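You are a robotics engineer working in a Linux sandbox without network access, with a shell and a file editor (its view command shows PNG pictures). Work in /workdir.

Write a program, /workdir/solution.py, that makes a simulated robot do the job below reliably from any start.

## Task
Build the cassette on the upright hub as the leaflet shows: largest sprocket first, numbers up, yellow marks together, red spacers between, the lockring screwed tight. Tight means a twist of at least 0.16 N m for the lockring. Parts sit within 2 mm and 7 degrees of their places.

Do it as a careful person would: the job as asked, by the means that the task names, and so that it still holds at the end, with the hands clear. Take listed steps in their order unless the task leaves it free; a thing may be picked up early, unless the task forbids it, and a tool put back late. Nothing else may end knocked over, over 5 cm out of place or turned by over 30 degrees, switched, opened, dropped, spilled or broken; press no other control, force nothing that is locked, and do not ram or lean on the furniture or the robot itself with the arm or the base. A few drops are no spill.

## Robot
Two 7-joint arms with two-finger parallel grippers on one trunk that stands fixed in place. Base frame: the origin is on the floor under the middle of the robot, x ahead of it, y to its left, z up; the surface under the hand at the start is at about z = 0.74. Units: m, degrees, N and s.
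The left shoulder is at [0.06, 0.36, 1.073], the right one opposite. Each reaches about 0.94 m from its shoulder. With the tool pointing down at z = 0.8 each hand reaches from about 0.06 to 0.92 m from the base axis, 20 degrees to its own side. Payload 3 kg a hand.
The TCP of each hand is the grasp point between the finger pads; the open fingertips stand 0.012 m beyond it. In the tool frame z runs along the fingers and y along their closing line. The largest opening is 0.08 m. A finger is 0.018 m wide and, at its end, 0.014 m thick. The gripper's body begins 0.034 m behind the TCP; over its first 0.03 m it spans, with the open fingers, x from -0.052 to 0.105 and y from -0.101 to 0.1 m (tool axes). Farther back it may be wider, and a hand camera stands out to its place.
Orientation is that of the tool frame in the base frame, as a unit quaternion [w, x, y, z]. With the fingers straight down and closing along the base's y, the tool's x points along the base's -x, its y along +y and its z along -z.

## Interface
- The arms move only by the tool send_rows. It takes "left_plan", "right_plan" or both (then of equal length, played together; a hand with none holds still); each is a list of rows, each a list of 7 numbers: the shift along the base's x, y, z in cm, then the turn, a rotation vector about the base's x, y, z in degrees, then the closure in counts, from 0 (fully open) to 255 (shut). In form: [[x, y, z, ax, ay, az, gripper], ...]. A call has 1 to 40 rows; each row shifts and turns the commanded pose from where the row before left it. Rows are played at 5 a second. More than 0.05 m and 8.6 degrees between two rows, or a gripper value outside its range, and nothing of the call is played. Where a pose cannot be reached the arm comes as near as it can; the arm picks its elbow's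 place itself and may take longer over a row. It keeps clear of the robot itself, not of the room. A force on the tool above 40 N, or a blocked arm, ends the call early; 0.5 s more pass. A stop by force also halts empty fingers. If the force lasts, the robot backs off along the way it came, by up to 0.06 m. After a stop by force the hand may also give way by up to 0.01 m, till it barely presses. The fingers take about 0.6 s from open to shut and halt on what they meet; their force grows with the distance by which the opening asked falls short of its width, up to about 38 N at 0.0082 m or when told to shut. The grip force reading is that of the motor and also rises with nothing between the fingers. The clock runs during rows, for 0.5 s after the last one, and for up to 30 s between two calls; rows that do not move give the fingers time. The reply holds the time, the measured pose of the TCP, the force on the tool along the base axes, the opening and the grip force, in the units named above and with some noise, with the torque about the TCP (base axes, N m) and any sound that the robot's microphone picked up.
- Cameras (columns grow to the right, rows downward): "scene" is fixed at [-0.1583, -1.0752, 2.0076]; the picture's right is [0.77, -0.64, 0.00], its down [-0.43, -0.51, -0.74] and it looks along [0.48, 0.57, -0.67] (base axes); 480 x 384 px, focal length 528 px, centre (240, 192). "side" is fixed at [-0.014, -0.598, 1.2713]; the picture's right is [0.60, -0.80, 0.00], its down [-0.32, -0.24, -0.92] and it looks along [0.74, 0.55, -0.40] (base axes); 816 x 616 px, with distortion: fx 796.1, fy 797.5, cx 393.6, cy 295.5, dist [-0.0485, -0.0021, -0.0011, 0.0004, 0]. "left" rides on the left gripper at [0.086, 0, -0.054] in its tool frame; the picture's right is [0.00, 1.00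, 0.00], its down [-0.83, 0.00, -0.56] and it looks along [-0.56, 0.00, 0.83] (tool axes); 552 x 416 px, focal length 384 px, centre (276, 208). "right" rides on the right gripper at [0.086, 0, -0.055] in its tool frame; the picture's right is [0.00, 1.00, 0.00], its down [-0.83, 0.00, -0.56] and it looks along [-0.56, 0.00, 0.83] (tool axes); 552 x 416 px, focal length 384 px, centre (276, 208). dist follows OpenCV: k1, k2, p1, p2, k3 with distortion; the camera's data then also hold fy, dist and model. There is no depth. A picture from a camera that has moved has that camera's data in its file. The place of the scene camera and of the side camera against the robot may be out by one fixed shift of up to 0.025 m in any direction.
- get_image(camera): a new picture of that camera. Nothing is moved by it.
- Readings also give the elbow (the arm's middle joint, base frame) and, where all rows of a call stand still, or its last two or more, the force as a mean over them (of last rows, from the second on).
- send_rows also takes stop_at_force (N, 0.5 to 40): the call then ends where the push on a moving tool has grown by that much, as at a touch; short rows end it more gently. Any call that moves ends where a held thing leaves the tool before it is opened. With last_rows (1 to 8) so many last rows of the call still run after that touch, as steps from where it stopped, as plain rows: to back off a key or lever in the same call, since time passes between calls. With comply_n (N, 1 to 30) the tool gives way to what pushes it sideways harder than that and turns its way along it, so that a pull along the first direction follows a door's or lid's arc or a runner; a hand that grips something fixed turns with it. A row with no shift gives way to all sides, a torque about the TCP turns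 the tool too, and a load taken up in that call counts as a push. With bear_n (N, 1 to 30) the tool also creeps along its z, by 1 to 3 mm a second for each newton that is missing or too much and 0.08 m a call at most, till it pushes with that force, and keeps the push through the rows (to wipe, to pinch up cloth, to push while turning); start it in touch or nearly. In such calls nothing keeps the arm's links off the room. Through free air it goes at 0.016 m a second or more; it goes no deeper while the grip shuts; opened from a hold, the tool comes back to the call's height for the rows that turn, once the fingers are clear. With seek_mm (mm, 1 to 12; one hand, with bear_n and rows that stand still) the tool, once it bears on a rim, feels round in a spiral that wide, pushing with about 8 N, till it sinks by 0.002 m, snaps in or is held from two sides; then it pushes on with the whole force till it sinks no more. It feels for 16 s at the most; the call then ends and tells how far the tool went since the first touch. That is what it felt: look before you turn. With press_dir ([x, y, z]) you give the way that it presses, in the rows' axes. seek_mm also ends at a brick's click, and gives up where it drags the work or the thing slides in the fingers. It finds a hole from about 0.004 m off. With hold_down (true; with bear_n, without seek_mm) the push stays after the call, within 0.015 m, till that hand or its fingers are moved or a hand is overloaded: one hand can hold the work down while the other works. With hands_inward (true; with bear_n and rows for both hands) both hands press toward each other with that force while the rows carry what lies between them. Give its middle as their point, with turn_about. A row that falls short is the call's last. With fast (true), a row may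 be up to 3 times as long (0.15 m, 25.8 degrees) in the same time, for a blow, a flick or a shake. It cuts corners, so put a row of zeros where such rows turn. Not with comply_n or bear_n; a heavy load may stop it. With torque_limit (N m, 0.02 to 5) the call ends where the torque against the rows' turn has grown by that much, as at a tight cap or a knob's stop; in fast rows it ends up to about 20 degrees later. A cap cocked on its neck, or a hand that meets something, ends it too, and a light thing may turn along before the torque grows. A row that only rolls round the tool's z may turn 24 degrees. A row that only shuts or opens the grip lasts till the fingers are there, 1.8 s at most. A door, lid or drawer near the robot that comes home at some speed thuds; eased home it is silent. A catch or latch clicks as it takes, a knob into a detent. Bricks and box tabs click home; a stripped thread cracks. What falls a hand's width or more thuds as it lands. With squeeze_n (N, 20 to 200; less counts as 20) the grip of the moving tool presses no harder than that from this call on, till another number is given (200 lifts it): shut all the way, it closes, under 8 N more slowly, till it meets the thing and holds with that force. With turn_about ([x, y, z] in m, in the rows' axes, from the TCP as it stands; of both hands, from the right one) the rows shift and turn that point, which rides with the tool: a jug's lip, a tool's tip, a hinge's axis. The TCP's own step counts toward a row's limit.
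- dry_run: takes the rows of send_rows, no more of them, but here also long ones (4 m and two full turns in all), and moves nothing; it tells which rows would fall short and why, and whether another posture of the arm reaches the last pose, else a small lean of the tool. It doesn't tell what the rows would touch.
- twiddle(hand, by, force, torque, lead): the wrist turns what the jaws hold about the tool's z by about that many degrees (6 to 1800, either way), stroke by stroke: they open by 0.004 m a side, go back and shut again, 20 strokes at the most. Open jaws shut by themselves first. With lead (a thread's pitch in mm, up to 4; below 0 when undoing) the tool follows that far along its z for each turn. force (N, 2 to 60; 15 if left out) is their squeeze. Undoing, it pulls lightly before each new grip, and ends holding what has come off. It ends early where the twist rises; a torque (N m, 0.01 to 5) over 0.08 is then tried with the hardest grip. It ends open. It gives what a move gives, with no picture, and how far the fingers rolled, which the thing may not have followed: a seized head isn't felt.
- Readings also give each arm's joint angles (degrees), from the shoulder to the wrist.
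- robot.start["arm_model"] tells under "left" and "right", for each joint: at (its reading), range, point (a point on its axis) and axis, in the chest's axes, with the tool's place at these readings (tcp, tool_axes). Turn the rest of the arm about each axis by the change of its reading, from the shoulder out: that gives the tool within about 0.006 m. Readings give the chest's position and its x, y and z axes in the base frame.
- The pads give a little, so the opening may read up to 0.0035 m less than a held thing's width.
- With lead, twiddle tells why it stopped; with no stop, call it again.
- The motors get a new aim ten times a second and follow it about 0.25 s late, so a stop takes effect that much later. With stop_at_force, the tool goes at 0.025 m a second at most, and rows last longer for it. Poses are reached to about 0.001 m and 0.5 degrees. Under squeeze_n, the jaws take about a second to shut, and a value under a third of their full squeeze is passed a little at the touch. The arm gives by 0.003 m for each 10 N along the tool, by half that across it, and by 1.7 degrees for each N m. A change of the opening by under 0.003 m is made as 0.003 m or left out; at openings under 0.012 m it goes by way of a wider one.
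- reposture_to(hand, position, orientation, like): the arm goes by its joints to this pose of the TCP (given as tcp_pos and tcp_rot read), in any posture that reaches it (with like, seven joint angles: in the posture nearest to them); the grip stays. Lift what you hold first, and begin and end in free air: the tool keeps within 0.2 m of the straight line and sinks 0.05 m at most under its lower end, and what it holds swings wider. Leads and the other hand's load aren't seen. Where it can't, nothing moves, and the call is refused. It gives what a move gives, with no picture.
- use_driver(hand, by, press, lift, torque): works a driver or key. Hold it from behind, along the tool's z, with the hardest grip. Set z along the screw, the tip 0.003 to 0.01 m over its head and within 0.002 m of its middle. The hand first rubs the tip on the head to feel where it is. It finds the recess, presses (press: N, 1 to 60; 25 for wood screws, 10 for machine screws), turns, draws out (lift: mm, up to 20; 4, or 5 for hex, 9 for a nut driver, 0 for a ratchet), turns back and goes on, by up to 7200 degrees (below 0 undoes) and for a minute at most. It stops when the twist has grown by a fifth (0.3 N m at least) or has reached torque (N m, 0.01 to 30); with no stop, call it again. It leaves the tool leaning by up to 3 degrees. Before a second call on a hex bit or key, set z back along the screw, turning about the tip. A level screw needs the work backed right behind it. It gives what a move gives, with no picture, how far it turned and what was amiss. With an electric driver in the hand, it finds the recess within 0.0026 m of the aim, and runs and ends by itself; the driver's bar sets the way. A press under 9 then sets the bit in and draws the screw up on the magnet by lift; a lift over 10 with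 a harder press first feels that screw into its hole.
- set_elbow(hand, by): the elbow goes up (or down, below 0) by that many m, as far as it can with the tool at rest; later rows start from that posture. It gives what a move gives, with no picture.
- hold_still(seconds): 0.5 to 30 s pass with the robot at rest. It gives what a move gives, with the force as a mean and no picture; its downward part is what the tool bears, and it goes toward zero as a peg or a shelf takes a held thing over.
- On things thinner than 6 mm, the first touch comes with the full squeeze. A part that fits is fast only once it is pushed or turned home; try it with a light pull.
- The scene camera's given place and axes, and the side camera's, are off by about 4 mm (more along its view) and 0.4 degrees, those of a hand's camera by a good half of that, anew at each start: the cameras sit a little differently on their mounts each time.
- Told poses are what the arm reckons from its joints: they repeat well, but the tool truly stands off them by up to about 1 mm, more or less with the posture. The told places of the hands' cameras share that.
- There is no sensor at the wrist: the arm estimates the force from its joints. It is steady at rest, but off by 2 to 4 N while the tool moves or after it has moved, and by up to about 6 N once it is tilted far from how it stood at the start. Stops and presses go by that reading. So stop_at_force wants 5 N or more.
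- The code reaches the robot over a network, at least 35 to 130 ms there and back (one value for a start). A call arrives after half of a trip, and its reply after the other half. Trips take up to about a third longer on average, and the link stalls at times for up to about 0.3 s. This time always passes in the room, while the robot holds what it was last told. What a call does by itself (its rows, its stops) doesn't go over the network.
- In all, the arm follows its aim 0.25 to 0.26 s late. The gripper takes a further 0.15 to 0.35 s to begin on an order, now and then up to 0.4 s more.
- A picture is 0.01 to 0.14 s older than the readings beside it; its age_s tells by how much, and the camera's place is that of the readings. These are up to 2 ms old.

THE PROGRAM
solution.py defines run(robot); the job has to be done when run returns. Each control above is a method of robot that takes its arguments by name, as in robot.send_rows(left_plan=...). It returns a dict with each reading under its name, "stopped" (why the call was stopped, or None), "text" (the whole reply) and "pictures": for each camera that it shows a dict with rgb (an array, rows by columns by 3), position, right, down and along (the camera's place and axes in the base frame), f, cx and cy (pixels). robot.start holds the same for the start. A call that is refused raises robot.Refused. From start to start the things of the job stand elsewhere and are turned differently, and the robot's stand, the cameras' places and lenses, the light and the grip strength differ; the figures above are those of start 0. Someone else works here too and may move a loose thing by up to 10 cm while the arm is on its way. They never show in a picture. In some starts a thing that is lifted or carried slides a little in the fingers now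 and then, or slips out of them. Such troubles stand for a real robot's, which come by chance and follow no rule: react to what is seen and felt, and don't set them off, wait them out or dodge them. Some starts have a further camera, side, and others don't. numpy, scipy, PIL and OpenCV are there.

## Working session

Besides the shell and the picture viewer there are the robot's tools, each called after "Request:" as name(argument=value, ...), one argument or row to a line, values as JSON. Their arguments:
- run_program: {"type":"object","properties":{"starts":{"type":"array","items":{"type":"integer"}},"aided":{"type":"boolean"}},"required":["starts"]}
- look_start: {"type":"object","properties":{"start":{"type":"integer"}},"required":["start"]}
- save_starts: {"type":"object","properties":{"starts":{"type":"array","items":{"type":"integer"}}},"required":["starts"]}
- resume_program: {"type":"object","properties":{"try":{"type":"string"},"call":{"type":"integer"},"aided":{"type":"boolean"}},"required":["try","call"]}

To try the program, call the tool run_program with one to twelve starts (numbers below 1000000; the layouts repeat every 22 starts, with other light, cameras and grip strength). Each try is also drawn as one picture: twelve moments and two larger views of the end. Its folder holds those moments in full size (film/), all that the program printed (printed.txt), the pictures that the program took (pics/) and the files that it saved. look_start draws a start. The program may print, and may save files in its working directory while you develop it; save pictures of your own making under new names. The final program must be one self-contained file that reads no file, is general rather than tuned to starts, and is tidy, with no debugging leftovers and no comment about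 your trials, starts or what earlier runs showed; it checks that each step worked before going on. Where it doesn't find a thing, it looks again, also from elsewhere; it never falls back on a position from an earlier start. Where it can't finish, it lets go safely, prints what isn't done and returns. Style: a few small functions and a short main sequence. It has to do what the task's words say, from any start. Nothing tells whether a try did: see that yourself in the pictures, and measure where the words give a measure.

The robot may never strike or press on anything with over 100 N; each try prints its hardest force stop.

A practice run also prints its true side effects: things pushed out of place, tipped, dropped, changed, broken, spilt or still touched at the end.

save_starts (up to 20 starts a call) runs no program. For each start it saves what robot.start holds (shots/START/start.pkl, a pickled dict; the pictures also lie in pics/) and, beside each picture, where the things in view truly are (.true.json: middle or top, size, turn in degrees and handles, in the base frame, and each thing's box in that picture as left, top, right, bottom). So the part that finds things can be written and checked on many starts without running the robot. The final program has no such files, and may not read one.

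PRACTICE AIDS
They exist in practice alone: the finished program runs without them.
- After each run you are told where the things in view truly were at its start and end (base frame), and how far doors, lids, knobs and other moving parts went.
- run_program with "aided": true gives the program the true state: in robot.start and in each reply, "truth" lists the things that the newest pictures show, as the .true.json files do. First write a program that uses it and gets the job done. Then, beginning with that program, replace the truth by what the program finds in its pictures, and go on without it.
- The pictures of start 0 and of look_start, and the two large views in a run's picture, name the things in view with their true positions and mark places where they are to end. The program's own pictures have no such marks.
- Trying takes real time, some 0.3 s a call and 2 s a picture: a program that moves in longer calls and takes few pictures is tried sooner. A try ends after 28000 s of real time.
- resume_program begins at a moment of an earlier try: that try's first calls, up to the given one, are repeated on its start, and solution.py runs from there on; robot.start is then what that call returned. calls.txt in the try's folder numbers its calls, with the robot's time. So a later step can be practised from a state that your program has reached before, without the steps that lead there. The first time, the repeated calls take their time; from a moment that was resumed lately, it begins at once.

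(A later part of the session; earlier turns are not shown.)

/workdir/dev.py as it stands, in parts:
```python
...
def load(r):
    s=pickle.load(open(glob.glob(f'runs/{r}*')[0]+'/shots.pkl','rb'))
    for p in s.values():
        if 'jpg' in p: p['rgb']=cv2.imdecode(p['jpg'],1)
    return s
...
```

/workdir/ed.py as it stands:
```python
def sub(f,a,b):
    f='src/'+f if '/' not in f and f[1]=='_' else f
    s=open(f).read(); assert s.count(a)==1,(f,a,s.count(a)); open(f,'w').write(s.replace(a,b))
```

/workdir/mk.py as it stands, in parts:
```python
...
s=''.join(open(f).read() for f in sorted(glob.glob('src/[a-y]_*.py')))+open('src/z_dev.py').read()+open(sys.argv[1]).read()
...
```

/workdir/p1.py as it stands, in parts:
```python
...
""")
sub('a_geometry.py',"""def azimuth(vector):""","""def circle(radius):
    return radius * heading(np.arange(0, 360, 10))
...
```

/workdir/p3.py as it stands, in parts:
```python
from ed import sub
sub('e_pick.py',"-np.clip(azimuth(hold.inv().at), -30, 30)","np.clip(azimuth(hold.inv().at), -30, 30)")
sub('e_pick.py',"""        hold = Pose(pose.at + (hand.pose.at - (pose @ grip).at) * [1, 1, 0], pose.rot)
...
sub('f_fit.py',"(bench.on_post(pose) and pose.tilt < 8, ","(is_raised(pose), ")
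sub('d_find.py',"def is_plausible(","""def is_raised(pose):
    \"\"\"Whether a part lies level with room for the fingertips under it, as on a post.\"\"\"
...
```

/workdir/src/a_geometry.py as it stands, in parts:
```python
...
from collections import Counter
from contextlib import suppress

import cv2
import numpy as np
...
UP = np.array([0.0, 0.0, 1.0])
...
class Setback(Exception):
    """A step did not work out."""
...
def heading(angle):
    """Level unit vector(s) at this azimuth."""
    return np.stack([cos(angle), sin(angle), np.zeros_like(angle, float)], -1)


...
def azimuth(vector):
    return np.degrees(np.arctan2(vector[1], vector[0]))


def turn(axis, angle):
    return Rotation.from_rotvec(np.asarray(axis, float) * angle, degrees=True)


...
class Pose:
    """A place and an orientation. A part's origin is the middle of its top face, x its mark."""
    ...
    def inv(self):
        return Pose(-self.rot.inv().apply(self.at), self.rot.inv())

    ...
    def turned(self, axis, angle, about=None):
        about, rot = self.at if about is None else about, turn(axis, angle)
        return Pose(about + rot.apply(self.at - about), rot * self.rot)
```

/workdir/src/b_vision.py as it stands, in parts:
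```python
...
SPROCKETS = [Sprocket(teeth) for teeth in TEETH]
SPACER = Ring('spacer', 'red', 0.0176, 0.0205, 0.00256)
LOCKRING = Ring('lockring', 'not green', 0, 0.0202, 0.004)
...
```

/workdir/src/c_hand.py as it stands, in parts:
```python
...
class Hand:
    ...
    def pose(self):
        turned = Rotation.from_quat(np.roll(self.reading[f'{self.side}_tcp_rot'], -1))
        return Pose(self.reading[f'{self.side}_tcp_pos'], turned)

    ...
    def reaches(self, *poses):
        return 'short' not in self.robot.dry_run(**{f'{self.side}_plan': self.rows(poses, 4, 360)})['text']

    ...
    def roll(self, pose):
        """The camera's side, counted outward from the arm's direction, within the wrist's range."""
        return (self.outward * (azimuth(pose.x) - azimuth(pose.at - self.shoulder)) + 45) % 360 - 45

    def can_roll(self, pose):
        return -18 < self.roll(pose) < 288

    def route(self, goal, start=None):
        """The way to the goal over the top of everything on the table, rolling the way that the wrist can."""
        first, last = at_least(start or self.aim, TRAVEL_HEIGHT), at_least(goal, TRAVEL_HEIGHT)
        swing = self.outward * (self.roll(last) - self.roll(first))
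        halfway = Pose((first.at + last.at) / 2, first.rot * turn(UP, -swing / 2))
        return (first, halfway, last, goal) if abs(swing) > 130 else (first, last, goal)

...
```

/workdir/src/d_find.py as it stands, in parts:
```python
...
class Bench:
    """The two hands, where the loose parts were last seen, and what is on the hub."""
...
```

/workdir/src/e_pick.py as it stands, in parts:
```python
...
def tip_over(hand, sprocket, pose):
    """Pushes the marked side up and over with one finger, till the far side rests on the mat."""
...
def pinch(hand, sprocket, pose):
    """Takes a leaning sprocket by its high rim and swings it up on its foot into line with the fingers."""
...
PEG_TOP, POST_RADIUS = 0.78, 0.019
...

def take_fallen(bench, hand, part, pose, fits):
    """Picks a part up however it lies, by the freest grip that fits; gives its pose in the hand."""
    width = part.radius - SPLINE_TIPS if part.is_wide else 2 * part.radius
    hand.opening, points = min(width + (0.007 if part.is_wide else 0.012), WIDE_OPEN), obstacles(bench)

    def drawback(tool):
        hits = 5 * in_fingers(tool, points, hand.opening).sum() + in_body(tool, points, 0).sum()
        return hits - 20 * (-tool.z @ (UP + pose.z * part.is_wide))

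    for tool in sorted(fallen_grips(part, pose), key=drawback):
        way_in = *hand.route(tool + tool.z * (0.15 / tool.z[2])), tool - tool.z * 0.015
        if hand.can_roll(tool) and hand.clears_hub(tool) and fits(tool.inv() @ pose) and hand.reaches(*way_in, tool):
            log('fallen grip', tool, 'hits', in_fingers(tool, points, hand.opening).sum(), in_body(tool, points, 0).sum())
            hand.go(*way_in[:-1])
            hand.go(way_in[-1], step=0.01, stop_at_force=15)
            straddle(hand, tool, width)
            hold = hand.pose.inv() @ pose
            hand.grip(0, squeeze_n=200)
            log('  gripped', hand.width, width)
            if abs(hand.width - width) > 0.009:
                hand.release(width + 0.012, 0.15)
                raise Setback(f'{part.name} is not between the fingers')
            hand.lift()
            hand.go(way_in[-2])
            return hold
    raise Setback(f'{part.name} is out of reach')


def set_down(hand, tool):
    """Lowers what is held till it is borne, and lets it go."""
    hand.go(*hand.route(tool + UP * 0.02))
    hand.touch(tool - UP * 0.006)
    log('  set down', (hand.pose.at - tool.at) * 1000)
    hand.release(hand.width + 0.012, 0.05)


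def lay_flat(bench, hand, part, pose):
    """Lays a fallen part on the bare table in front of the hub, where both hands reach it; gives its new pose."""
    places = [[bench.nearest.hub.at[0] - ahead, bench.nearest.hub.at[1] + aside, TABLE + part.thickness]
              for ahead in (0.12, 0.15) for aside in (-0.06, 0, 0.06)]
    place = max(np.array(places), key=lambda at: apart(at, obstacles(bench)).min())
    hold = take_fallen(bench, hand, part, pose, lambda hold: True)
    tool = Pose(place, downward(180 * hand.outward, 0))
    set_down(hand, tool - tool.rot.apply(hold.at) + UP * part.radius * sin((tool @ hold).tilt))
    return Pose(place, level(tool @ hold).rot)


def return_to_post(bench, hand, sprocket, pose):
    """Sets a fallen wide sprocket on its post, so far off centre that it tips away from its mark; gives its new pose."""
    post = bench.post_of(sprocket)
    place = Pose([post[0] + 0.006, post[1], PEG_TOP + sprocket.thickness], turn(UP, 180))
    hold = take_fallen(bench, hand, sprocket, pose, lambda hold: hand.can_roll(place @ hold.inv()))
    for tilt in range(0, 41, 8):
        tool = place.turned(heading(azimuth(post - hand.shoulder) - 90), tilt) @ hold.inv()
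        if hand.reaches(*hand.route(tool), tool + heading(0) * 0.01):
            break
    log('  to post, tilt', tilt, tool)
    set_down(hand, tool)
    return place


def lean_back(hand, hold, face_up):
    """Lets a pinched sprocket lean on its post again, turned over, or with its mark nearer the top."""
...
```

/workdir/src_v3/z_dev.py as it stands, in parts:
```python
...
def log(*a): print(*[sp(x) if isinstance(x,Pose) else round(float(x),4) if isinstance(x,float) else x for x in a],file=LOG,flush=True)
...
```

Request:
run_program(
  starts=[0,1],
)

```text
start 0: the program crashed; ended at 174 s after 116 calls; force stops 0; side effects: none; picture: runs/035_start0/film.png
truly, at the start (base frame, m): cassette sprocket middle [0.845, 0.318, 0.775], turned -73.0 degrees; cassette sprocket middle [0.832, 0.158, 0.775], turned -73.0 degrees; cassette sprocket middle [0.722, 0.355, 0.775], turned -93.0 degrees; cassette sprocket middle [0.714, 0.25, 0.775], turned -109.0 degrees; cassette sprocket middle [0.706, 0.138, 0.775], turned -126.0 degrees; spacer ring middle [0.624, 0.357, 0.775], turned -94.0 degrees; spacer ring middle [0.618, 0.282, 0.775], turned -94.0 degrees; spacer ring middle [0.613, 0.208, 0.775], turned -94.0 degrees; spacer ring middle [0.607, 0.133, 0.775], turned -94.0 degrees; cassette sprocket middle [0.817, -0.209, 0.775], turned -99.0 degrees; cassette sprocket middle [0.816, -0.369, 0.775], turned -97.0 degrees; cassette sprocket middle [0.686, -0.218, 0.775], turned -122.0 degrees; cassette sprocket middle [0.691, -0.358, 0.775], turned -122.0 degrees; spacer ring middle [0.595, -0.175, 0.775], turned -90.0 degrees; spacer ring middle [0.594, -0.25, 0.775], turned -90.0 degrees; spacer ring middle [0.593, -0.325,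 0.775], turned -90.0 degrees
truly, at the end (base frame, m): cassette sprocket middle [0.845, 0.318, 0.775], turned -73.0 degrees; cassette sprocket middle [0.832, 0.158, 0.775], turned -73.0 degrees; cassette sprocket middle [0.722, 0.355, 0.775], turned -93.0 degrees; cassette sprocket middle [0.714, 0.25, 0.775], turned -109.0 degrees; cassette sprocket middle [0.706, 0.138, 0.775], turned -126.0 degrees; spacer ring middle [0.624, 0.357, 0.775], turned -94.0 degrees; spacer ring middle [0.618, 0.282, 0.775], turned -94.0 degrees; spacer ring middle [0.613, 0.208, 0.775], turned -94.0 degrees; spacer ring middle [0.607, 0.133, 0.775], turned -94.0 degrees; cassette sprocket middle [0.817, -0.209, 0.775], turned -99.0 degrees; cassette sprocket middle [0.816, -0.369, 0.775], turned -97.0 degrees; cassette sprocket middle [0.686, -0.218, 0.775], turned -122.0 degrees; cassette sprocket middle [0.691, -0.358, 0.775], turned -122.0 degrees; spacer ring middle [0.595, -0.175, 0.775], turned -90.0 degrees; spacer ring middle [0.594, -0.25, 0.775], turned -90.0 degrees; spacer ring middle [0.593, -0.325, 0.775], turned -90.0 degrees
Traceback (most recent call last):
  File "solution.py", line 1280, in run
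    try: persist(b,fit,part)
         ~~~~~~~^^^^^^^^^^^^
  File "solution.py", line 1288, in persist
    return step(bench, *arguments)
  File "solution.py", line 1134, in fit
    put_on_by_faces(bench, hand, part, take_wide(bench, hand, part, pose))
                                       ~~~~~~~~~^^^^^^^^^^^^^^^^^^^^^^^^^
  File "solution.py", line 942, in take_wide
    pose, face_up = inspect(hand, sprocket, pose)
                    ~~~~~~~^^^^^^^^^^^^^^^^^^^^^^
  File "solution.py", line 549, in inspect
    from_mark = [hand.edgewise(tipping_direction(pose), pitch) for pitch in (90, 80, 70, 60)] * part.is_wide
                ~~~~~~~~~~~~~~~~~~~~~~~~~~~~~~~~~~~~~~~~~~~~~~~~~~~~~~~~~~~~~~~~~~~~~~~~~~~~~~^~~~~~~~~~~~~~
TypeError: can't multiply sequence by non-int of type 'numpy.bool'

start 1: the program crashed; ended at 163 s after 111 calls; force stops 0; side effects: none; picture: runs/035_start1/film.png
truly, at the start (base frame, m): cassette sprocket middle [0.873, 0.459, 0.775], turned -70.0 degrees; cassette sprocket middle [0.868, 0.299, 0.775], turned -70.0 degrees; cassette sprocket middle [0.749, 0.491, 0.775], turned -91.0 degrees; cassette sprocket middle [0.745, 0.385, 0.775], turned -107.0 degrees; cassette sprocket middle [0.742, 0.273, 0.775], turned -123.0 degrees; spacer ring middle [0.65, 0.489, 0.775], turned -92.0 degrees; spacer ring middle [0.648, 0.414, 0.775], turned -92.0 degrees; spacer ring middle [0.646, 0.339, 0.775], turned -92.0 degrees; spacer ring middle [0.644, 0.264, 0.775], turned -92.0 degrees; cassette sprocket middle [0.863, -0.127, 0.775], turned -95.0 degrees; cassette sprocket middle [0.871, -0.287, 0.775], turned -93.0 degrees; cassette sprocket middle [0.733, -0.144, 0.775], turned -119.0 degrees; cassette sprocket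 middle [0.746, -0.283, 0.775], turned -119.0 degrees; spacer ring middle [0.639, -0.106, 0.775], turned -87.0 degrees; spacer ring middle [0.643, -0.181, 0.775], turned -87.0 degrees; spacer ring middle [0.646, -0.256, 0.775], turned -87.0 degrees
truly, at the end (base frame, m): cassette sprocket middle [0.873, 0.459, 0.775], turned -70.0 degrees; cassette sprocket middle [0.868, 0.299, 0.775], turned -70.0 degrees; cassette sprocket middle [0.749, 0.491, 0.775], turned -91.0 degrees; cassette sprocket middle [0.745, 0.385, 0.775], turned -107.0 degrees; cassette sprocket middle [0.742, 0.273, 0.775], turned -123.0 degrees; spacer ring middle [0.65, 0.489, 0.775], turned -92.0 degrees; spacer ring middle [0.648, 0.414, 0.775], turned -92.0 degrees; spacer ring middle [0.646, 0.339, 0.775], turned -92.0 degrees; spacer ring middle [0.644, 0.264, 0.775], turned -92.0 degrees; cassette sprocket middle [0.863, -0.127, 0.775], turned -95.0 degrees; cassette sprocket middle [0.871, -0.287, 0.775], turned -93.0 degrees; cassette sprocket middle [0.733, -0.144, 0.775], turned -119.0 degrees; cassette sprocket middle [0.746, -0.283, 0.775], turned -119.0 degrees; spacer ring middle [0.639, -0.106, 0.775], turned -87.0 degrees; spacer ring middle [0.643, -0.181, 0.775], turned -87.0 degrees; spacer ring middle [0.646, -0.256, 0.775], turned -87.0 degrees
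Traceback (most recent call last):
  File "solution.py", line 1280, in run
    try: persist(b,fit,part)
         ~~~~~~~^^^^^^^^^^^^
  File "solution.py", line 1288, in persist
    return step(bench, *arguments)
  File "solution.py", line 1134, in fit
    put_on_by_faces(bench, hand, part, take_wide(bench, hand, part, pose))
                                       ~~~~~~~~~^^^^^^^^^^^^^^^^^^^^^^^^^
  File "solution.py", line 942, in take_wide
    pose, face_up = inspect(hand, sprocket, pose)
                    ~~~~~~~^^^^^^^^^^^^^^^^^^^^^^
  File "solution.py", line 549, in inspect
    from_mark = [hand.edgewise(tipping_direction(pose), pitch) for pitch in (90, 80, 70, 60)] * part.is_wide
                ~~~~~~~~~~~~~~~~~~~~~~~~~~~~~~~~~~~~~~~~~~~~~~~~~~~~~~~~~~~~~~~~~~~~~~~~~~~~~~^~~~~~~~~~~~~~
TypeError: can't multiply sequence by non-int of type 'numpy.bool'
```

```bash
cd /workdir && python - <<'EOF'
from ed import sub
sub('d_find.py',"for pitch in (90, 80, 70, 60)] * part.is_wide","for pitch in (90, 80, 70, 60) if part.is_wide]")
EOF
python mk.py x9.py && cat > smoke.py <<'EOF'
import pickle,glob,os,numpy as np
st=pickle.load(open('shots/0/start.pkl','rb'))
src=''.join(open(f).read() for f in sorted(glob.glob('src/[a-y]_*.py')));os.chdir('/tmp')
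exec(src+open('/workdir/src/z_dev.py').read());LOG=__import__('sys').stdout
class R:
    start=dict(st);Refused=KeyError;w=.0015
    def send_rows(s,left_plan=None,right_plan=None,**o):
        k='left' if left_plan else 'right';r=dict(s.start);q=Rotation.from_quat(np.roll(r[k+'_tcp_rot'],-1));p=np.array(r[k+'_tcp_pos'])
        for row in left_plan or right_plan:
            assert np.linalg.norm(row[:3])<=5 and np.linalg.norm(row[3:6])<=8.6 and 0<=row[6]<=255
            p=p+np.array(row[:3])/100;q=Rotation.from_rotvec(row[3:6],degrees=True)*q
        r.update({k+'_tcp_pos':p,k+'_tcp_rot':np.roll(q.as_quat(),1),k+'_gripper_width':max(s.w,.08*(1-row[6]/255)),'stopped':None,'text':''});s.start=r;return r
    def dry_run(s,**o): return {'text':''}
r=R();b=Bench(r)
for h in b.hands: h.hub=Pose([.768,0,.902],turn(UP,180))
S={s.teeth:s for s in SPROCKETS};h=b.hands[0]
b.posts=[(S[28],np.array([.84,.32,.776]))];b.loose=[(LOCKRING,Pose([.62,0,.749]))]
for p in Pose([.78,.2,.752],turn(UP,50)),Pose([.77,.08,.742],turn(UP,-100)),Pose([.78,.2,.765],turn(heading(30),25)):
    r.w=.045;log(return_to_post(b,h,S[28],p))
    r.w=.041;log(lay_flat(b,h,SPACER,p));r.w=.078;log(lay_flat(b,h,S[18],p))
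r.w=.0015
for up_ in True,False:
    hold=pinch(h,S[28],Pose([.847,.32,.775],turn(heading(90),24)*turn(UP,130)));log(azimuth(hold.inv().at));lean_back(h,hold,up_);log(h.pose@hold)
tip_over(h,S[28],Pose([.847,.32,.775],turn(UP,130)))
EOF
python smoke.py
```

```text
fallen grip [816.46 200.   760.2 ] yaw 90.0 tilt 180.0@0 hits 0 0
  miss [0. 0. 0.]
  gripped 0.045 0.0453
  to post, tilt 0 [822.57 347.93 789.8 ] yaw -140.0 tilt 180.0@0
  set down [ 0. -0. -6.]
[846.  320.  781.6] yaw 180.0 tilt 0.0@0
fallen grip [780.   200.   759.72] yaw 90.0 tilt 180.0@0 hits 0 0
  miss [ 0. -0.  0.]
  gripped 0.041 0.041
  set down [-0.  0. -6.]
[648.   -60.   742.56] yaw 140.0 tilt 0.0@0
fallen grip [780.  200.  760.2] yaw 90.0 tilt 180.0@0 hits 0 0
  miss [0. 0. 0.]
  gripped 0.078 0.0779
  set down [-0.  0. -6.]
[648.  -60.  741.6] yaw 140.0 tilt 0.0@0
fallen grip [806.46  78.46 752.02] yaw 90.0 tilt 156.0@-90 hits 0 0
  miss [ 0. -0.  0.]
  gripped 0.045 0.0453
  to post, tilt 0 [850.81 283.83 791.62] yaw 10.0 tilt 156.0@-170
  set down [-0.  0. -6.]
[846.  320.  781.6] yaw 180.0 tilt 0.0@0
fallen grip [770.    79.53 751.06] yaw 90.0 tilt 156.0@-90 hits 0 0
  miss [ 0. -0.  0.]
  gripped 0.041 0.041
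  set down [-0.  0. -6.]
[648.   -60.   742.56] yaw -10.9 tilt 0.0@0
fallen grip [770.    78.46 752.02] yaw 90.0 tilt 156.0@-90 hits 0 0
  miss [0. 0. 0.]
  gripped 0.078 0.0779
  set down [ 0.  0. -6.]
[648.  -60.  741.6] yaw -10.9 tilt 0.0@0Traceback (most recent call last):
  File "/workdir/smoke.py", line 19, in <module>
    r.w=.045;log(return_to_post(b,h,S[28],p))
                 ~~~~~~~~~~~~~~^^^^^^^^^^^^^
  File "<string>", line 915, in return_to_post
  File "<string>", line 889, in take_fallen
Setback: sprocket 28 is out of reach
```

```bash
cd /workdir && python - <<'EOF'
from ed import sub
sub('e_pick.py',"""    place = Pose([post[0] + 0.006, post[1], PEG_TOP + sprocket.thickness], turn(UP, 180))
    hold = take_fallen(bench, hand, sprocket, pose, lambda hold: hand.can_roll(place @ hold.inv()))
    for tilt in range(0, 41, 8):
        tool = place.turned(heading(azimuth(post - hand.shoulder) - 90), tilt) @ hold.inv()
        if hand.reaches(*hand.route(tool), tool + heading(0) * 0.01):
            break
    log('  to post, tilt', tilt, tool)
    set_down(hand, tool)
    return place
""","""    hold = take_fallen(bench, hand, sprocket, pose)
    for tilt, mark in product(range(0, 41, 8), (180, 150, 210)):
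        place = Pose([post[0], post[1], PEG_TOP + sprocket.thickness], turn(UP, mark)) - heading(mark) * 0.006
        tool = place.turned(heading(azimuth(post - hand.shoulder) - 90), tilt) @ hold.inv()
        if hand.can_roll(tool) and hand.reaches(*hand.route(tool), tool + heading(0) * 0.01):
            log('  to post, tilt', tilt, tool)
            set_down(hand, tool)
            return place
    raise Setback(f'the post of {sprocket.name} is out of reach')
""")
sub('e_pick.py',"def take_fallen(bench, hand, part, pose, fits):","def take_fallen(bench, hand, part, pose):")
sub('e_pick.py',"by the freest grip that fits;","by the freest grip in reach;")
sub('e_pick.py'," and fits(tool.inv() @ pose)","")
sub('e_pick.py',", lambda hold: True)",")")
sub('a_geometry.py',"from contextlib import suppress\n","from contextlib import suppress\nfrom itertools import product\n")
EOF
python smoke.py | tail -22; python mk.py x9.py
```

```text
fallen grip [810.13 220.73 774.49] yaw 120.0 tilt 164.0@120 hits 0 0
  miss [ 0. -0.  0.]
  gripped 0.045 0.0453
  to post, tilt 0 [808.74 310.37 788.98] yaw -90.0 tilt 171.0@90
  set down [ 0. -0. -6.]
[845.2 317.  781.6] yaw 150.0 tilt 0.0@0
fallen grip [779.73 200.47 772.84] yaw 120.0 tilt 180.0@0 hits 0 0
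  miss [-0. -0. -0.]
  gripped 0.041 0.041
  set down [-0.  0. -6.]
[648.   -60.   742.56] yaw 62.4 tilt 0.0@0
fallen grip [779.83 200.29 773.27] yaw 120.0 tilt 180.0@0 hits 0 0
  miss [-0.  0.  0.]
  gripped 0.078 0.0779
  set down [-0.  0. -6.]
[648.  -60.  741.6] yaw 62.4 tilt 0.0@0
  width 0.0015
50.0
[853.68 295.   843.67] yaw 142.2 tilt 62.0@0
  width 0.0015
50.0
[849.13 320.   848.84] yaw -111.5 tilt 118.0@180
```

Request:
run_program(
  starts=[0,1],
)

```text
start 0: the program ran to its end; ended at 1699 s after 864 calls; force stops 2, the hardest at 40 N; side effects: none; picture: runs/036_start0/film.png
truly, at the start (base frame, m): cassette sprocket middle [0.845, 0.318, 0.775], turned -73.0 degrees; cassette sprocket middle [0.832, 0.158, 0.775], turned -73.0 degrees; cassette sprocket middle [0.722, 0.355, 0.775], turned -93.0 degrees; cassette sprocket middle [0.714, 0.25, 0.775], turned -109.0 degrees; cassette sprocket middle [0.706, 0.138, 0.775], turned -126.0 degrees; spacer ring middle [0.624, 0.357, 0.775], turned -94.0 degrees; spacer ring middle [0.618, 0.282, 0.775], turned -94.0 degrees; spacer ring middle [0.613, 0.208, 0.775], turned -94.0 degrees; spacer ring middle [0.607, 0.133, 0.775], turned -94.0 degrees; cassette sprocket middle [0.817, -0.209, 0.775], turned -99.0 degrees; cassette sprocket middle [0.816, -0.369, 0.775], turned -97.0 degrees; cassette sprocket middle [0.686, -0.218, 0.775], turned -122.0 degrees; cassette sprocket middle [0.691, -0.358, 0.775], turned -122.0 degrees; spacer ring middle [0.595, -0.175, 0.775], turned -90.0 degrees; spacer ring middle [0.594, -0.25, 0.775], turned -90.0 degrees; spacer ring middle [0.593, -0.325, 0.775], turned -90.0 degrees
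truly, at the end (base frame, m): cassette sprocket middle [0.768, -0.015, 0.865], turned -90.0 degrees; cassette sprocket middle [0.83, 0.163, 0.775], turned -74.0 degrees; cassette sprocket middle [0.724, 0.362, 0.775], turned -94.0 degrees; cassette sprocket middle [0.714, 0.257, 0.775], turned -110.0 degrees; cassette sprocket middle [0.703, 0.145, 0.775], turned -127.0 degrees; spacer ring middle [0.623, 0.047, 0.741], turned -136.0 degrees; spacer ring middle [0.619, 0.291, 0.775], turned -95.0 degrees; spacer ring middle [0.728, 0.062, 0.747], turned -164.0 degrees; spacer ring middle [0.604, 0.142, 0.775], turned -96.0 degrees; cassette sprocket middle [0.768, -0.015, 0.868], turned -89.0 degrees; cassette sprocket middle [0.768, -0.015, 0.867], turned -89.0 degrees; cassette sprocket middle [0.686, -0.218, 0.775], turned -122.0 degrees; cassette sprocket middle [0.691, -0.358, 0.775], turned -122.0 degrees; spacer ring middle [0.595, -0.175, 0.775], turned -90.0 degrees; spacer ring middle [0.594, -0.25, 0.775], turned -90.0 degrees; spacer ring middle [0.593, -0.325, 0.775], turned -90.0 degrees

start 1: the program ran to its end; ended at 1053 s after 705 calls; force stops 0; side effects: none; picture: runs/036_start1/film.png
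truly, at the start (base frame, m): cassette sprocket middle [0.873, 0.459, 0.775], turned -70.0 degrees; cassette sprocket middle [0.868, 0.299, 0.775], turned -70.0 degrees; cassette sprocket middle [0.749, 0.491, 0.775], turned -91.0 degrees; cassette sprocket middle [0.745, 0.385, 0.775], turned -107.0 degrees; cassette sprocket middle [0.742, 0.273, 0.775], turned -123.0 degrees; spacer ring middle [0.65, 0.489, 0.775], turned -92.0 degrees; spacer ring middle [0.648, 0.414, 0.775], turned -92.0 degrees; spacer ring middle [0.646, 0.339, 0.775], turned -92.0 degrees; spacer ring middle [0.644, 0.264, 0.775], turned -92.0 degrees; cassette sprocket middle [0.863, -0.127, 0.775], turned -95.0 degrees; cassette sprocket middle [0.871, -0.287, 0.775], turned -93.0 degrees; cassette sprocket middle [0.733, -0.144, 0.775], turned -119.0 degrees; cassette sprocket middle [0.746, -0.283, 0.775], turned -119.0 degrees; spacer ring middle [0.639, -0.106, 0.775], turned -87.0 degrees; spacer ring middle [0.643, -0.181, 0.775], turned -87.0 degrees; spacer ring middle [0.646, -0.256, 0.775], turned -87.0 degrees
truly, at the end (base frame, m): cassette sprocket middle [0.768, 0.085, 0.869], turned -89.0 degrees; cassette sprocket middle [0.868, 0.299, 0.775], turned -70.0 degrees; cassette sprocket middle [0.749, 0.491, 0.775], turned -91.0 degrees; cassette sprocket middle [0.745, 0.385, 0.775], turned -107.0 degrees; cassette sprocket middle [0.742, 0.273, 0.775], turned -123.0 degrees; spacer ring middle [0.65, 0.489, 0.775], turned -92.0 degrees; spacer ring middle [0.648, 0.414, 0.775], turned -92.0 degrees; spacer ring middle [0.646, 0.339, 0.775], turned -92.0 degrees; spacer ring middle [0.644, 0.264, 0.775], turned -92.0 degrees; cassette sprocket middle [0.768, 0.085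, 0.876], turned -92.0 degrees; cassette sprocket middle [0.768, 0.085, 0.875], turned -90.0 degrees; cassette sprocket middle [0.638, -0.052, 0.856], turned -140.0 degrees; cassette sprocket middle [0.62, -0.181, 0.806], turned -152.0 degrees; spacer ring middle [0.592, 0.028, 0.858], turned 146.0 degrees; spacer ring middle [0.768, 0.085, 0.872], turned -90.0 degrees; spacer ring middle [0.737, -0.006, 0.741], turned -28.0 degrees
```

```bash
cd /workdir && cat > lg.sh <<'EOF'
# compact log view
sed -n '/=====/,$p' runs/$1/log.txt | grep -v "sight rel\|MISS\|  miss \|  width\|groove\|FORCE" | sed -E 's/(\.[0-9])[0-9]+/\1/g; s/ +/ /g; s/sprocket /S/g; s/\] yaw/]/; s/ tilt / t/' | cut -c1-${2:-170}
EOF
sh lg.sh 036_start0
```

```text
===== S28 [845.4 316.2 777.5] -163.2 t0.2@111
[36]inspect S28 [844.8 317.6 776.5] -162.9 t0.0@-119 1.0 [83.3 0. ]
[37]inspect S28 [851.1 319.3 775.6] -161.9 t22.9@17 1.0 [111.1 0. ]
DROP left [844.5 317.8 849.7] 107.5 t152.0@17
 mark off -0.8 True
 reached [ 0.1 -0.3 -5.7] 0.1 t0.2@-156 release -0.0
[41]SEAT S28 [ 0.1 0.0 -0.5] -0.1 t0.1 145 0.9
===== spacer [625.4 356.2 777.6] -94.0 t0.6@-79
grip spacer side 0 lean 6.0
[42]take spacer [625.1 356.9 778.5] 176.0 t0.6@153 0.8
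 gripped 0.0
DROP left [740.2 58.9 969.9] -0.5 t173.9@1
SETBACK dropped
[43][44][45][46][47][48][49][50][51][52]survey missing [] ['spacer [728.9 87.0 751.4] 159.7 t0.6@69', 'lockring [633.4 -35.9 748.4] yaw -0.0 tilt 1.9@-110']
[53]SEAT spacer [ 1.4 5.0 15.4 ] -0.4 t20.5 85 0.0
===== spacer [728.9 87.0 751.4] 159.7 t0.6@69
inspect spacer None 0 False
inspect spacer None 0 False
inspect spacer None 0 False
inspect spacer None 0 False
SETBACK spacer is not where it was
[54][55][56][57][58][59][60][61][62][63]survey missing [] ['lockring [633.7 -36.0 748.3] -0.0 t1.8@-90', 'spacer [730.6 85.9 755.6] yaw 159.5 tilt 1.7@-113']
[64]SEAT spacer [-0.4 -4.3 23.0] -1.0 t20.4 -164 0.0
===== spacer [730.6 85.9 755.6] 159.5 t1.7@-113
inspect spacer None 0 False
inspect spacer None 0 False
inspect spacer None 0 False
[65]inspect spacer [730.7 85.4 753.5] 0.0 t0.4@-179 0.9 False
fallen grip [729.9 86.8 761.1] 120.0 t172.0@-60 hits 0 0
 gripped 0.0 0.0
 set down [ 0.5 -0.8 -2.7]
inspect spacer None 0 False
[66]inspect spacer [622.6 45.2 744.0] 0.0 t0.2@-97 1.0 False
fallen grip [622.6 45.2 751.7] 120.0 t180.0@0 hits 0 0
 gripped 0.0 0.0
 set down [-0.1 -0.1 1.7]
inspect spacer None 0 False
[67]inspect spacer [618.0 45.4 744.2] -0.4 t1.9@57 1.0 False
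fallen grip [618.0 45.4 752. ] 120.0 t180.0@0 hits 0 0
 gripped 0.0 0.0
 set down [ 0.4 -0.7 0.9 ]
inspect spacer None 0 False
[68]inspect spacer [617.5 45.2 744.0] 0.4 t4.3@1 1.0 False
fallen grip [617.4 45.2 751.7] -179.4 t180.0@0 hits 0 0
 gripped 0.0 0.0
 set down [ 0.4 -0.4 -0.0]
GAVE UP spacer spacer does not come to lie flat
===== S26 [ 816.6 -368.5 774.9] 173.4 t0.1@-96
[69]inspect S26 [ 815.6 -368.4 775.5] 173.4 t0.1@77 1.0 [131.9 0. ]
[70]inspect S26 [ 822.0 -369.3 774.0] 173.8 t24.8@-7 1.0 [107.0 0. ]
DROP right [ 788. -365.6 816.2] -97.1 t152.0@-7
SETBACK S26 did not come with the hand
[71][72][73][74][75][76][77][78][79][80]survey missing ['S26'] ['lockring [633.5 -35.7 748.4] -0.0 t2.2@-123', 'spacer [618.7 45.4 745.6] yaw 97.9 tilt 0.2@-162']
 suspect S26 [ 842.3 -370.5 770.3] 171.1 t24.1@-1
[81]inspect S26 [ 841.4 -370.6 770.4] 171.0 t24.4@-1 1.0 [104.1 0. ]
[82]SEAT S26 [-3.6 0.5 5.9] 7.5 t8.6 174 0.4
===== S26 [ 841.4 -370.6 770.4] 171.0 t24.4@-1
[83]inspect S26 [ 841. -370.5 770.4] 171.0 t24.4@-1 1.0 [106.6 0. ]
fallen grip [ 841.7 -404.9 779.0] 179.3 t172.0@-1 hits 11 0
 gripped 0.0 0.0
SETBACK S26 is not between the fingers
[84][85][86][87][88][89][90][91][92][93]survey missing ['S26'] ['spacer [619.0 45.6 746.4] 97.7 t0.5@-129', 'lockring [633.4 -35.9 748.3] yaw -0.0 tilt 2.0@-110']
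 suspect S26 [ 864.3 -354.7 762.6 ] 167.1 t23.0@8
[94]inspect S26 [ 863.7 -354.7 762.4] 167.0 t23.3@8 0.9 [116.0 0. ]
[95]SEAT S26 [-3.4 0.5 6.0] 7.5 t8.4 174 0.4
===== S26 [ 863.7 -354.7 762.4] 167.0 t23.3@8
[96]inspect S26 [ 863.6 -354.3 762.5] 167.0 t23.2@8 0.9 [117.1 0. ]
fallen grip [ 858.3 -320.2 770.7] 8.4 t180.0@0 hits 0 0
 gripped 0.0 0.0
 to post, t0 [ 823.6 -336.5 788.9] -10.2 tilt 157.0@-9
 set down [1.1 0.0 1.6]
[97]inspect S26 [ 823.1 -371.9 773.5] 150.1 t24.4@-27 1.0 [131.8 0. ]
 mark off 2.2 True
 reached [-0.1 0.1 -5.6] 0.2 t0.1@-157 release -0.0
[103]SEAT S26 [-0.2 -0.2 -0.2] 0.6 t0.1 -57 0.7
===== spacer [619.0 45.6 746.4] 97.7 t0.5@-129
inspect spacer None 0 False
[104]inspect spacer [617.9 44.9 744.3] 0.2 t2.6@-71 1.0 False
fallen grip [617.9 44.9 752.0] 120.0 t180.0@0 hits 0 0
 gripped 0.0 0.0
DROP left [616.7 45.4 851.4] -179.9 t179.9@90
SETBACK dropped
[105][106][107][108][109][110][111][112][113][114]survey missing [] ['lockring [633.5 -35.9 748.3] -0.0 t1.6@-124', 'spacer [618.5 45.6 745.8] yaw 99.0 tilt 0.2@-140']
[115]SEAT spacer [ 1.3 -0.3 15.3] -0.5 t20.8 -98 0.0
===== spacer [618.5 45.6 745.8] 99.0 t0.2@-140
inspect spacer None 0 False
[116]inspect spacer [617.6 45.6 744.4] -0.0 t2.6@7 1.0 False
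fallen grip [617.5 45.6 752.1] 120.0 t180.0@0 hits 0 0
 gripped 0.0 0.0
 set down [ 0.1 -0.0 0.8]
inspect spacer None 0 False
[117]inspect spacer [618.2 45.6 744.2] -0.2 t1.3@101 1.0 False
fallen grip [618.2 45.5 751.9] 120.0 t180.0@0 hits 0 0
 gripped 0.0 0.0
 set down [ 0.7 -0.5 1.2]
inspect spacer None 0 False
[118]inspect spacer [617.6 45.9 744.1] -0.1 t2.5@10 1.0 False
fallen grip [617.5 45.9 751.8] 120.0 t180.0@0 hits 0 0
 gripped 0.0 0.0
 left t=1129.6 [617.7 46.3 851.1] F[-0.6, 0.3, 0.5] w0.0 stopped in row 14 (left hand): the held thing left the tool
SETBACK stopped in row 14 (left hand): the held thing left the tool; the commanded pose is now the measured one
[119][120][121][122][123][124][125][126][127][128]survey missing [] ['spacer [592.4 44.2 744.2] 82.5 t0.4@7', 'lockring [633.6 -35.8 748.3] yaw -0.0 tilt 2.0@-94']
[129]SEAT spacer [-2.8 6.5 11.7] -0.2 t20.1 86 0.0
===== spacer [592.4 44.2 744.2] 82.5 t0.4@7
inspect spacer None 0 False
[130]inspect spacer [592.6 44.5 744.2] 0.7 t2.7@-43 1.0 False
fallen grip [592.6 44.5 751.9] 90.0 t180.0@0 hits 0 0
 gripped 0.0 0.0
 set down [-0.0 -0.2 0.8]
inspect spacer None 0 False
[131]inspect spacer [617.9 45.7 744.2] -0.7 t4.1@44 1.0 False
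fallen grip [618.1 45.9 753.3] -136.3 t156.0@44 hits 0 0
 gripped 0.0 0.0
 set down [ 0.9 0.1 -2.9]
inspect spacer None 0 False
[132]inspect spacer [612.4 45.0 744.1 ] 0.2 t3.5@-8 1.0 False
fallen grip [612.3 45.0 751.8] 120.0 t180.0@0 hits 0 0
 gripped 0.0 0.0
 set down [0.0 0.4 0.2]
inspect spacer None 0 False
[133]inspect spacer [617.8 46.3 744.2] 0.5 t2.7@-56 1.0 False
fallen grip [617.8 46.4 751.9] 120.0 t180.0@0 hits 0 0
 gripped 0.0 0.0
 set down [ 0.5 -0.3 0.9]
GAVE UP spacer spacer does not come to lie flat
===== S24 [ 817.0 -208.9 775.3] 171.7 t0.1@140
[134]inspect S24 [ 816.9 -208.4 775.2] 171.7 t0.1@46 1.0 [123.9 0. ]
[135]inspect S24 [ 824.0 -208.9 773.8] 172.8 t26.6@-6 0.9 [101.5 0. ]
DROP right [ 801.6 -206.1 821.8] -96.3 t152.1@-7
 mark off 0.9 True
 reached [-0.1 0.2 -6.3] -0.1 t0.0@101 release -0.0
[139]SEAT S24 [-0.2 0.0 0.1] 0.9 t0.1 -146 0.7
===== spacer [611.1 215.7 775.9] 83.7 t0.6@-168
grip spacer side 0 lean 6.0
[140]take spacer [612.5 216.6 778.3] 173.7 t0.4@138 0.8
 gripped 0.0
DROP left [767.5 -15.9 969.6] 0.4 t174.4@-1
SETBACK dropped
[141][142][143][144][145][146][147][148][149][150]survey missing [] ['spacer [617.6 44.8 744.3] 98.1 t0.1@6', 'lockring [633.4 -35.9 748.3] yaw -0.0 tilt 1.8@-90']
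[151]SEAT spacer [-25.6 10.0 25.5] 0.3 t19.9 172 0.0
===== spacer [617.6 44.8 744.3] 98.1 t0.1@6
inspect spacer None 0 False
[152]inspect spacer [617.8 45.1 744.5] 0.9 t3.9@-35 1.0 False
fallen grip [617.7 45.1 752.2] 120.0 t180.0@0 hits 0 0
 left t=1545.5 [617.7 45. 752.1] F[-0.8, 0.2, 1.1] w0.0 stopped in row 1 (left hand): the force on the tool passed its limit at 40 N (the readings are from after the stop
 gripped 0.0 0.0
SETBACK the part did not come with the hand
[153][154][155][156][157][158][159][160][161][162]survey missing [] ['lockring [633.2 -36.3 748.4] -0.0 t1.9@-119', 'spacer [618.2 44.8 744.5] yaw 97.9 tilt 0.2@61']
[163]SEAT spacer [13.4 15.4 11.3] -0.4 t20.9 -98 0.0
===== spacer [618.2 44.8 744.5] 97.9 t0.2@61
inspect spacer None 0 False
[164]inspect spacer [618.3 44.8 744.2] 0.7 t3.0@-63 1.0 False
fallen grip [618.3 44.9 751.9] 120.0 t180.0@0 hits 0 0
 gripped 0.0 0.0
 set down [ 1.1 -1.2 0.4 ]
inspect spacer None 0 False
[165]inspect spacer [617.9 44.8 743.4] -0.5 t4.4@22 1.0 False
fallen grip [616.2 44.1 751.0] -158.3 t172.0@22 hits 0 0
 left t=1688.8 [616.6 44.7 753.4] F[-0.4, -1.1, 0.5] w0.0 stopped in row 1 (left hand): the force on the tool passed its limit at 40 N (the readings are from after the st
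 gripped 0.0 0.0
GAVE UP spacer the part did not come with the hand
END
```

```bash
cd /workdir && sed -i 's/s\/(\\.\[0-9\])\[0-9\]+\/\\1\/g/s\/([1-9][0-9]*\\.[0-9])[0-9]+\/\\1\/g/' lg.sh && cat lg.sh | tail -1 | cut -c1-220; grep -A3 "hits 11" runs/036_start0/log.txt; grep -B2 -A1 "40 N" runs/036_start0/log.txt | cut -c1-150; sh lg.sh 036_start1 150 | grep -v "None\|SEAT.* 0.0[0-9]*$" | sed -E 's/(\[[0-9]+\]){6,}/[..]/' | tail -62
```

```text
sed -n '/=====/,$p' runs/$1/log.txt | grep -v "sight rel\|MISS\|  miss \|  width\|groove\|FORCE" | sed -E 's/([1-9][0-9]*\.[0-9])[0-9]+/\1/g; s/ +/ /g; s/sprocket /S/g; s/\] yaw/]/; s/ tilt / t/' | cut -c1-${2:-170}
fallen grip [ 841.78 -404.99  779.08] yaw 179.3 tilt 172.0@-1 hits 11 0
   right t=713.9 [ 840.8 -405.3  787.2] F[-0.1, -1.0, 1.7] w0.0486   stopped in row 3 (right hand): FORCE
  miss [-0.98 -0.31  8.12]
  gripped 0.0 0.0413
fallen grip [617.77  45.19 752.29] yaw 120.0 tilt 180.0@0 hits 0 0
  miss [ 0.13  0.31 -0.19]
   left t=1545.5 [617.7  45.  752.1] F[-0.8, 0.2, 1.1] w0.0433   stopped in row 1 (left hand): the force on the tool passed its limit at 40 N (the rea
  gripped 0.0433 0.041
--
   MISS left [ 0.74 -0.56  2.22] 0.1912 [617.   43.6 753.3]
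  miss [ 0.74 -0.56  2.22]
   left t=1688.8 [616.6  44.7 753.4] F[-0.4, -1.1, 0.5] w0.0407   stopped in row 1 (left hand): the force on the tool passed its limit at 40 N (the re
  gripped 0.0407 0.041
[60]take spacer [ 638.4 -105.1 777.2] -176.4 t0.3@54 0.9
 gripped 0.0402
DROP right [ 637.1 -106.9 799.8] -131.6 t164.8@49
SETBACK dropped
[..]survey missing ['spacer'] ['lockring [595.7 12.9 748.4] -0.0 t2.1@-156']
===== spacer [ 645.8 -255.5 778.1] 92.3 t1.0@38
grip spacer side -134 lean -15.0
[72]take spacer [ 645.9 -255.0 777.1] -177.7 t0.2@63 0.925
 gripped 0.0402
 right t=576.6 [752.1 44.8 969.7] F[0.2, -0.9, 1.5] w0.0303 stopped in row 13 (right hand): the held thing left the tool
SETBACK stopped in row 13 (right hand): the held thing left the tool; the commanded pose is now the measured one
[..]survey missing ['spacer'] ['lockring [596.2 12.9 748.4] -0.0 t1.5@-132', 'spacer [736.9 -7.6 744.0] yaw -135.9
 suspect spacer [613.1 -79.8 741.3] 1.2 t35.3@18
[83]inspect spacer [633.4 -75.5 723.1] -1.3 t40.3@-7 0.0667 False
[84]inspect spacer [ 637.3 -106.7 776.5] 12.2 t42.5@-119 0.9583 False
===== spacer [736.9 -7.6 744.0] -135.9 t0.5@145
GAVE UP spacer spacer is not where it was
===== S24 [ 863.4 -127.3 776.8] 175.0 t0.1@104
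[86]inspect S24 [ 862.4 -125.9 776.2] 175.1 t0.2@68 1.0 [127.2 0. ]
[87]inspect S24 [ 870.1 -126.0 774.9] 175.2 t26.6@-3 0.9966 [98.6 0. ]
DROP right [ 842.2 -124.5 817. ] -93.2 t152.0@-3
 mark off 1.4 True
 reached [-0.53 -0.01 -0.62] -0.4 t0.8@23 release -0.0146
 reached [-0.31 -0.08 -6.0] 0.1 t0.3@-34 release -0.0146
[93]SEAT S24 [ 0.3 -0.03 0.58] 0.0 t0.3 67 0.64
===== spacer [ 637.3 -106.7 776.5] 12.2 t42.5@-119
[94]inspect spacer [ 638.2 -104.8 778.1] 0.0 t0.7@104 1.0 False
fallen grip [ 637.5 -104.5 787.5] -30.0 t148.0@-30 hits 2 0
 gripped 0.0381 0.041
DROP right [587. 52.9 969.5] -118.8 t151.2@-35
SETBACK dropped
[..]survey missing ['spacer', 'S20', 'S16'] ['lockring [595.9 13.2 748.3] -0.0 t2.2@-93', 'spacer [739.7 -4.4
 suspect S16 [ 616.7 -180.6 803.1] 122.1 t23.3@-94
[105]inspect S16 [ 619.3 -180.9 807.6] 122.7 t20.8@-100 1.0 [98.3 0. ]
[106]inspect S16 [ 619.5 -181. 807.3] 122.6 t20.5@-100 1.0 [123.8 0. ]
[107]inspect S16 [ 619.4 -181.0 806.9] 122.7 t20.9@-99 1.0 [138.9 0. ]
 suspect spacer [532.7 -8.9 798.9] 0.3 t16.2@-84
[108]inspect spacer [542.5 -36.8 803.8] -7.0 t45.1@19 0.0 False
[109]inspect spacer [527.6 16.3 818.8] -1.9 t34.0@-100 0.0 False
[110]inspect spacer [523.1 21.6 810.7] -9.0 t45.7@-153 0.0 False
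 suspect S16 [566.7 -93.6 759.1] 1.9 t20.0@-38
[111]inspect S16 [547.4 -98.5 794.3] 4.9 t33.8@65 0.0823 [0. 0.]
[112]inspect S16 [554.2 -85.2 797.4] -10.2 t48.1@-112 0.0774 [0. 0.]
[113]inspect S16 [ 579.4 -104.5 787.4] -4.4 t53.3@-153 0.0964 [0. 0.]
===== spacer [739.7 -4.4 749.1] 109.4 t7.2@-21
SETBACK spacer is not where it was
[..]survey missing ['spacer', 'S20', 'S16'] ['lockring [596.1 12.8 748.5 ] 0.0 t4.9@-61', 'spacer [738.8
 suspect S16 [ 615.1 -178.2 800.5] 121.9 t22.4@-94
[125]inspect S16 [ 619.1 -180.1 807.3] 122.2 t20.8@-100 1.0 [101.6 0. ]
[126]inspect S16 [ 619.3 -180.2 807.5] 122.2 t20.8@-100 1.0 [119.5 0. ]
[127]inspect S16 [ 619.4 -180.0 807.4] 122.2 t20.9@-100 1.0 [137.4 0. ]
 suspect S16 [ 555.8 -149.2 746.2 ] 129.9 t33.0@-52
[128]inspect S16 [ 530.3 -184.3 785.2] 33.8 t68.4@-155 0.1295 [6.6 0. ]
[129]inspect S16 [ 602.0 -159.1 736.8] 5.8 t51.1@8 0.102 [0. 0.]
[130]inspect S16 [ 561.0 -142.2 775.6] -18.9 t55.5@171 0.0781 [0. 0.06]
 suspect S16 [565.3 -93.4 757.1] 1.8 t19.7@-38
[131]inspect S16 [ 542.1 -108.1 777.7 ] -1.1 t26.4@-35 0.1118 [0. 0.]
[132]inspect S16 [541.9 -91.2 786.4] -3.6 t46.8@-96 0.097 [0. 0.]
[133]inspect S16 [557.5 -88.9 799.3] -1.3 t45.5@138 0.0968 [0. 0.]
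===== spacer [738.8 -3.3 751.6] 110.1 t0.7@-142
GAVE UP spacer spacer is not where it was
END
```

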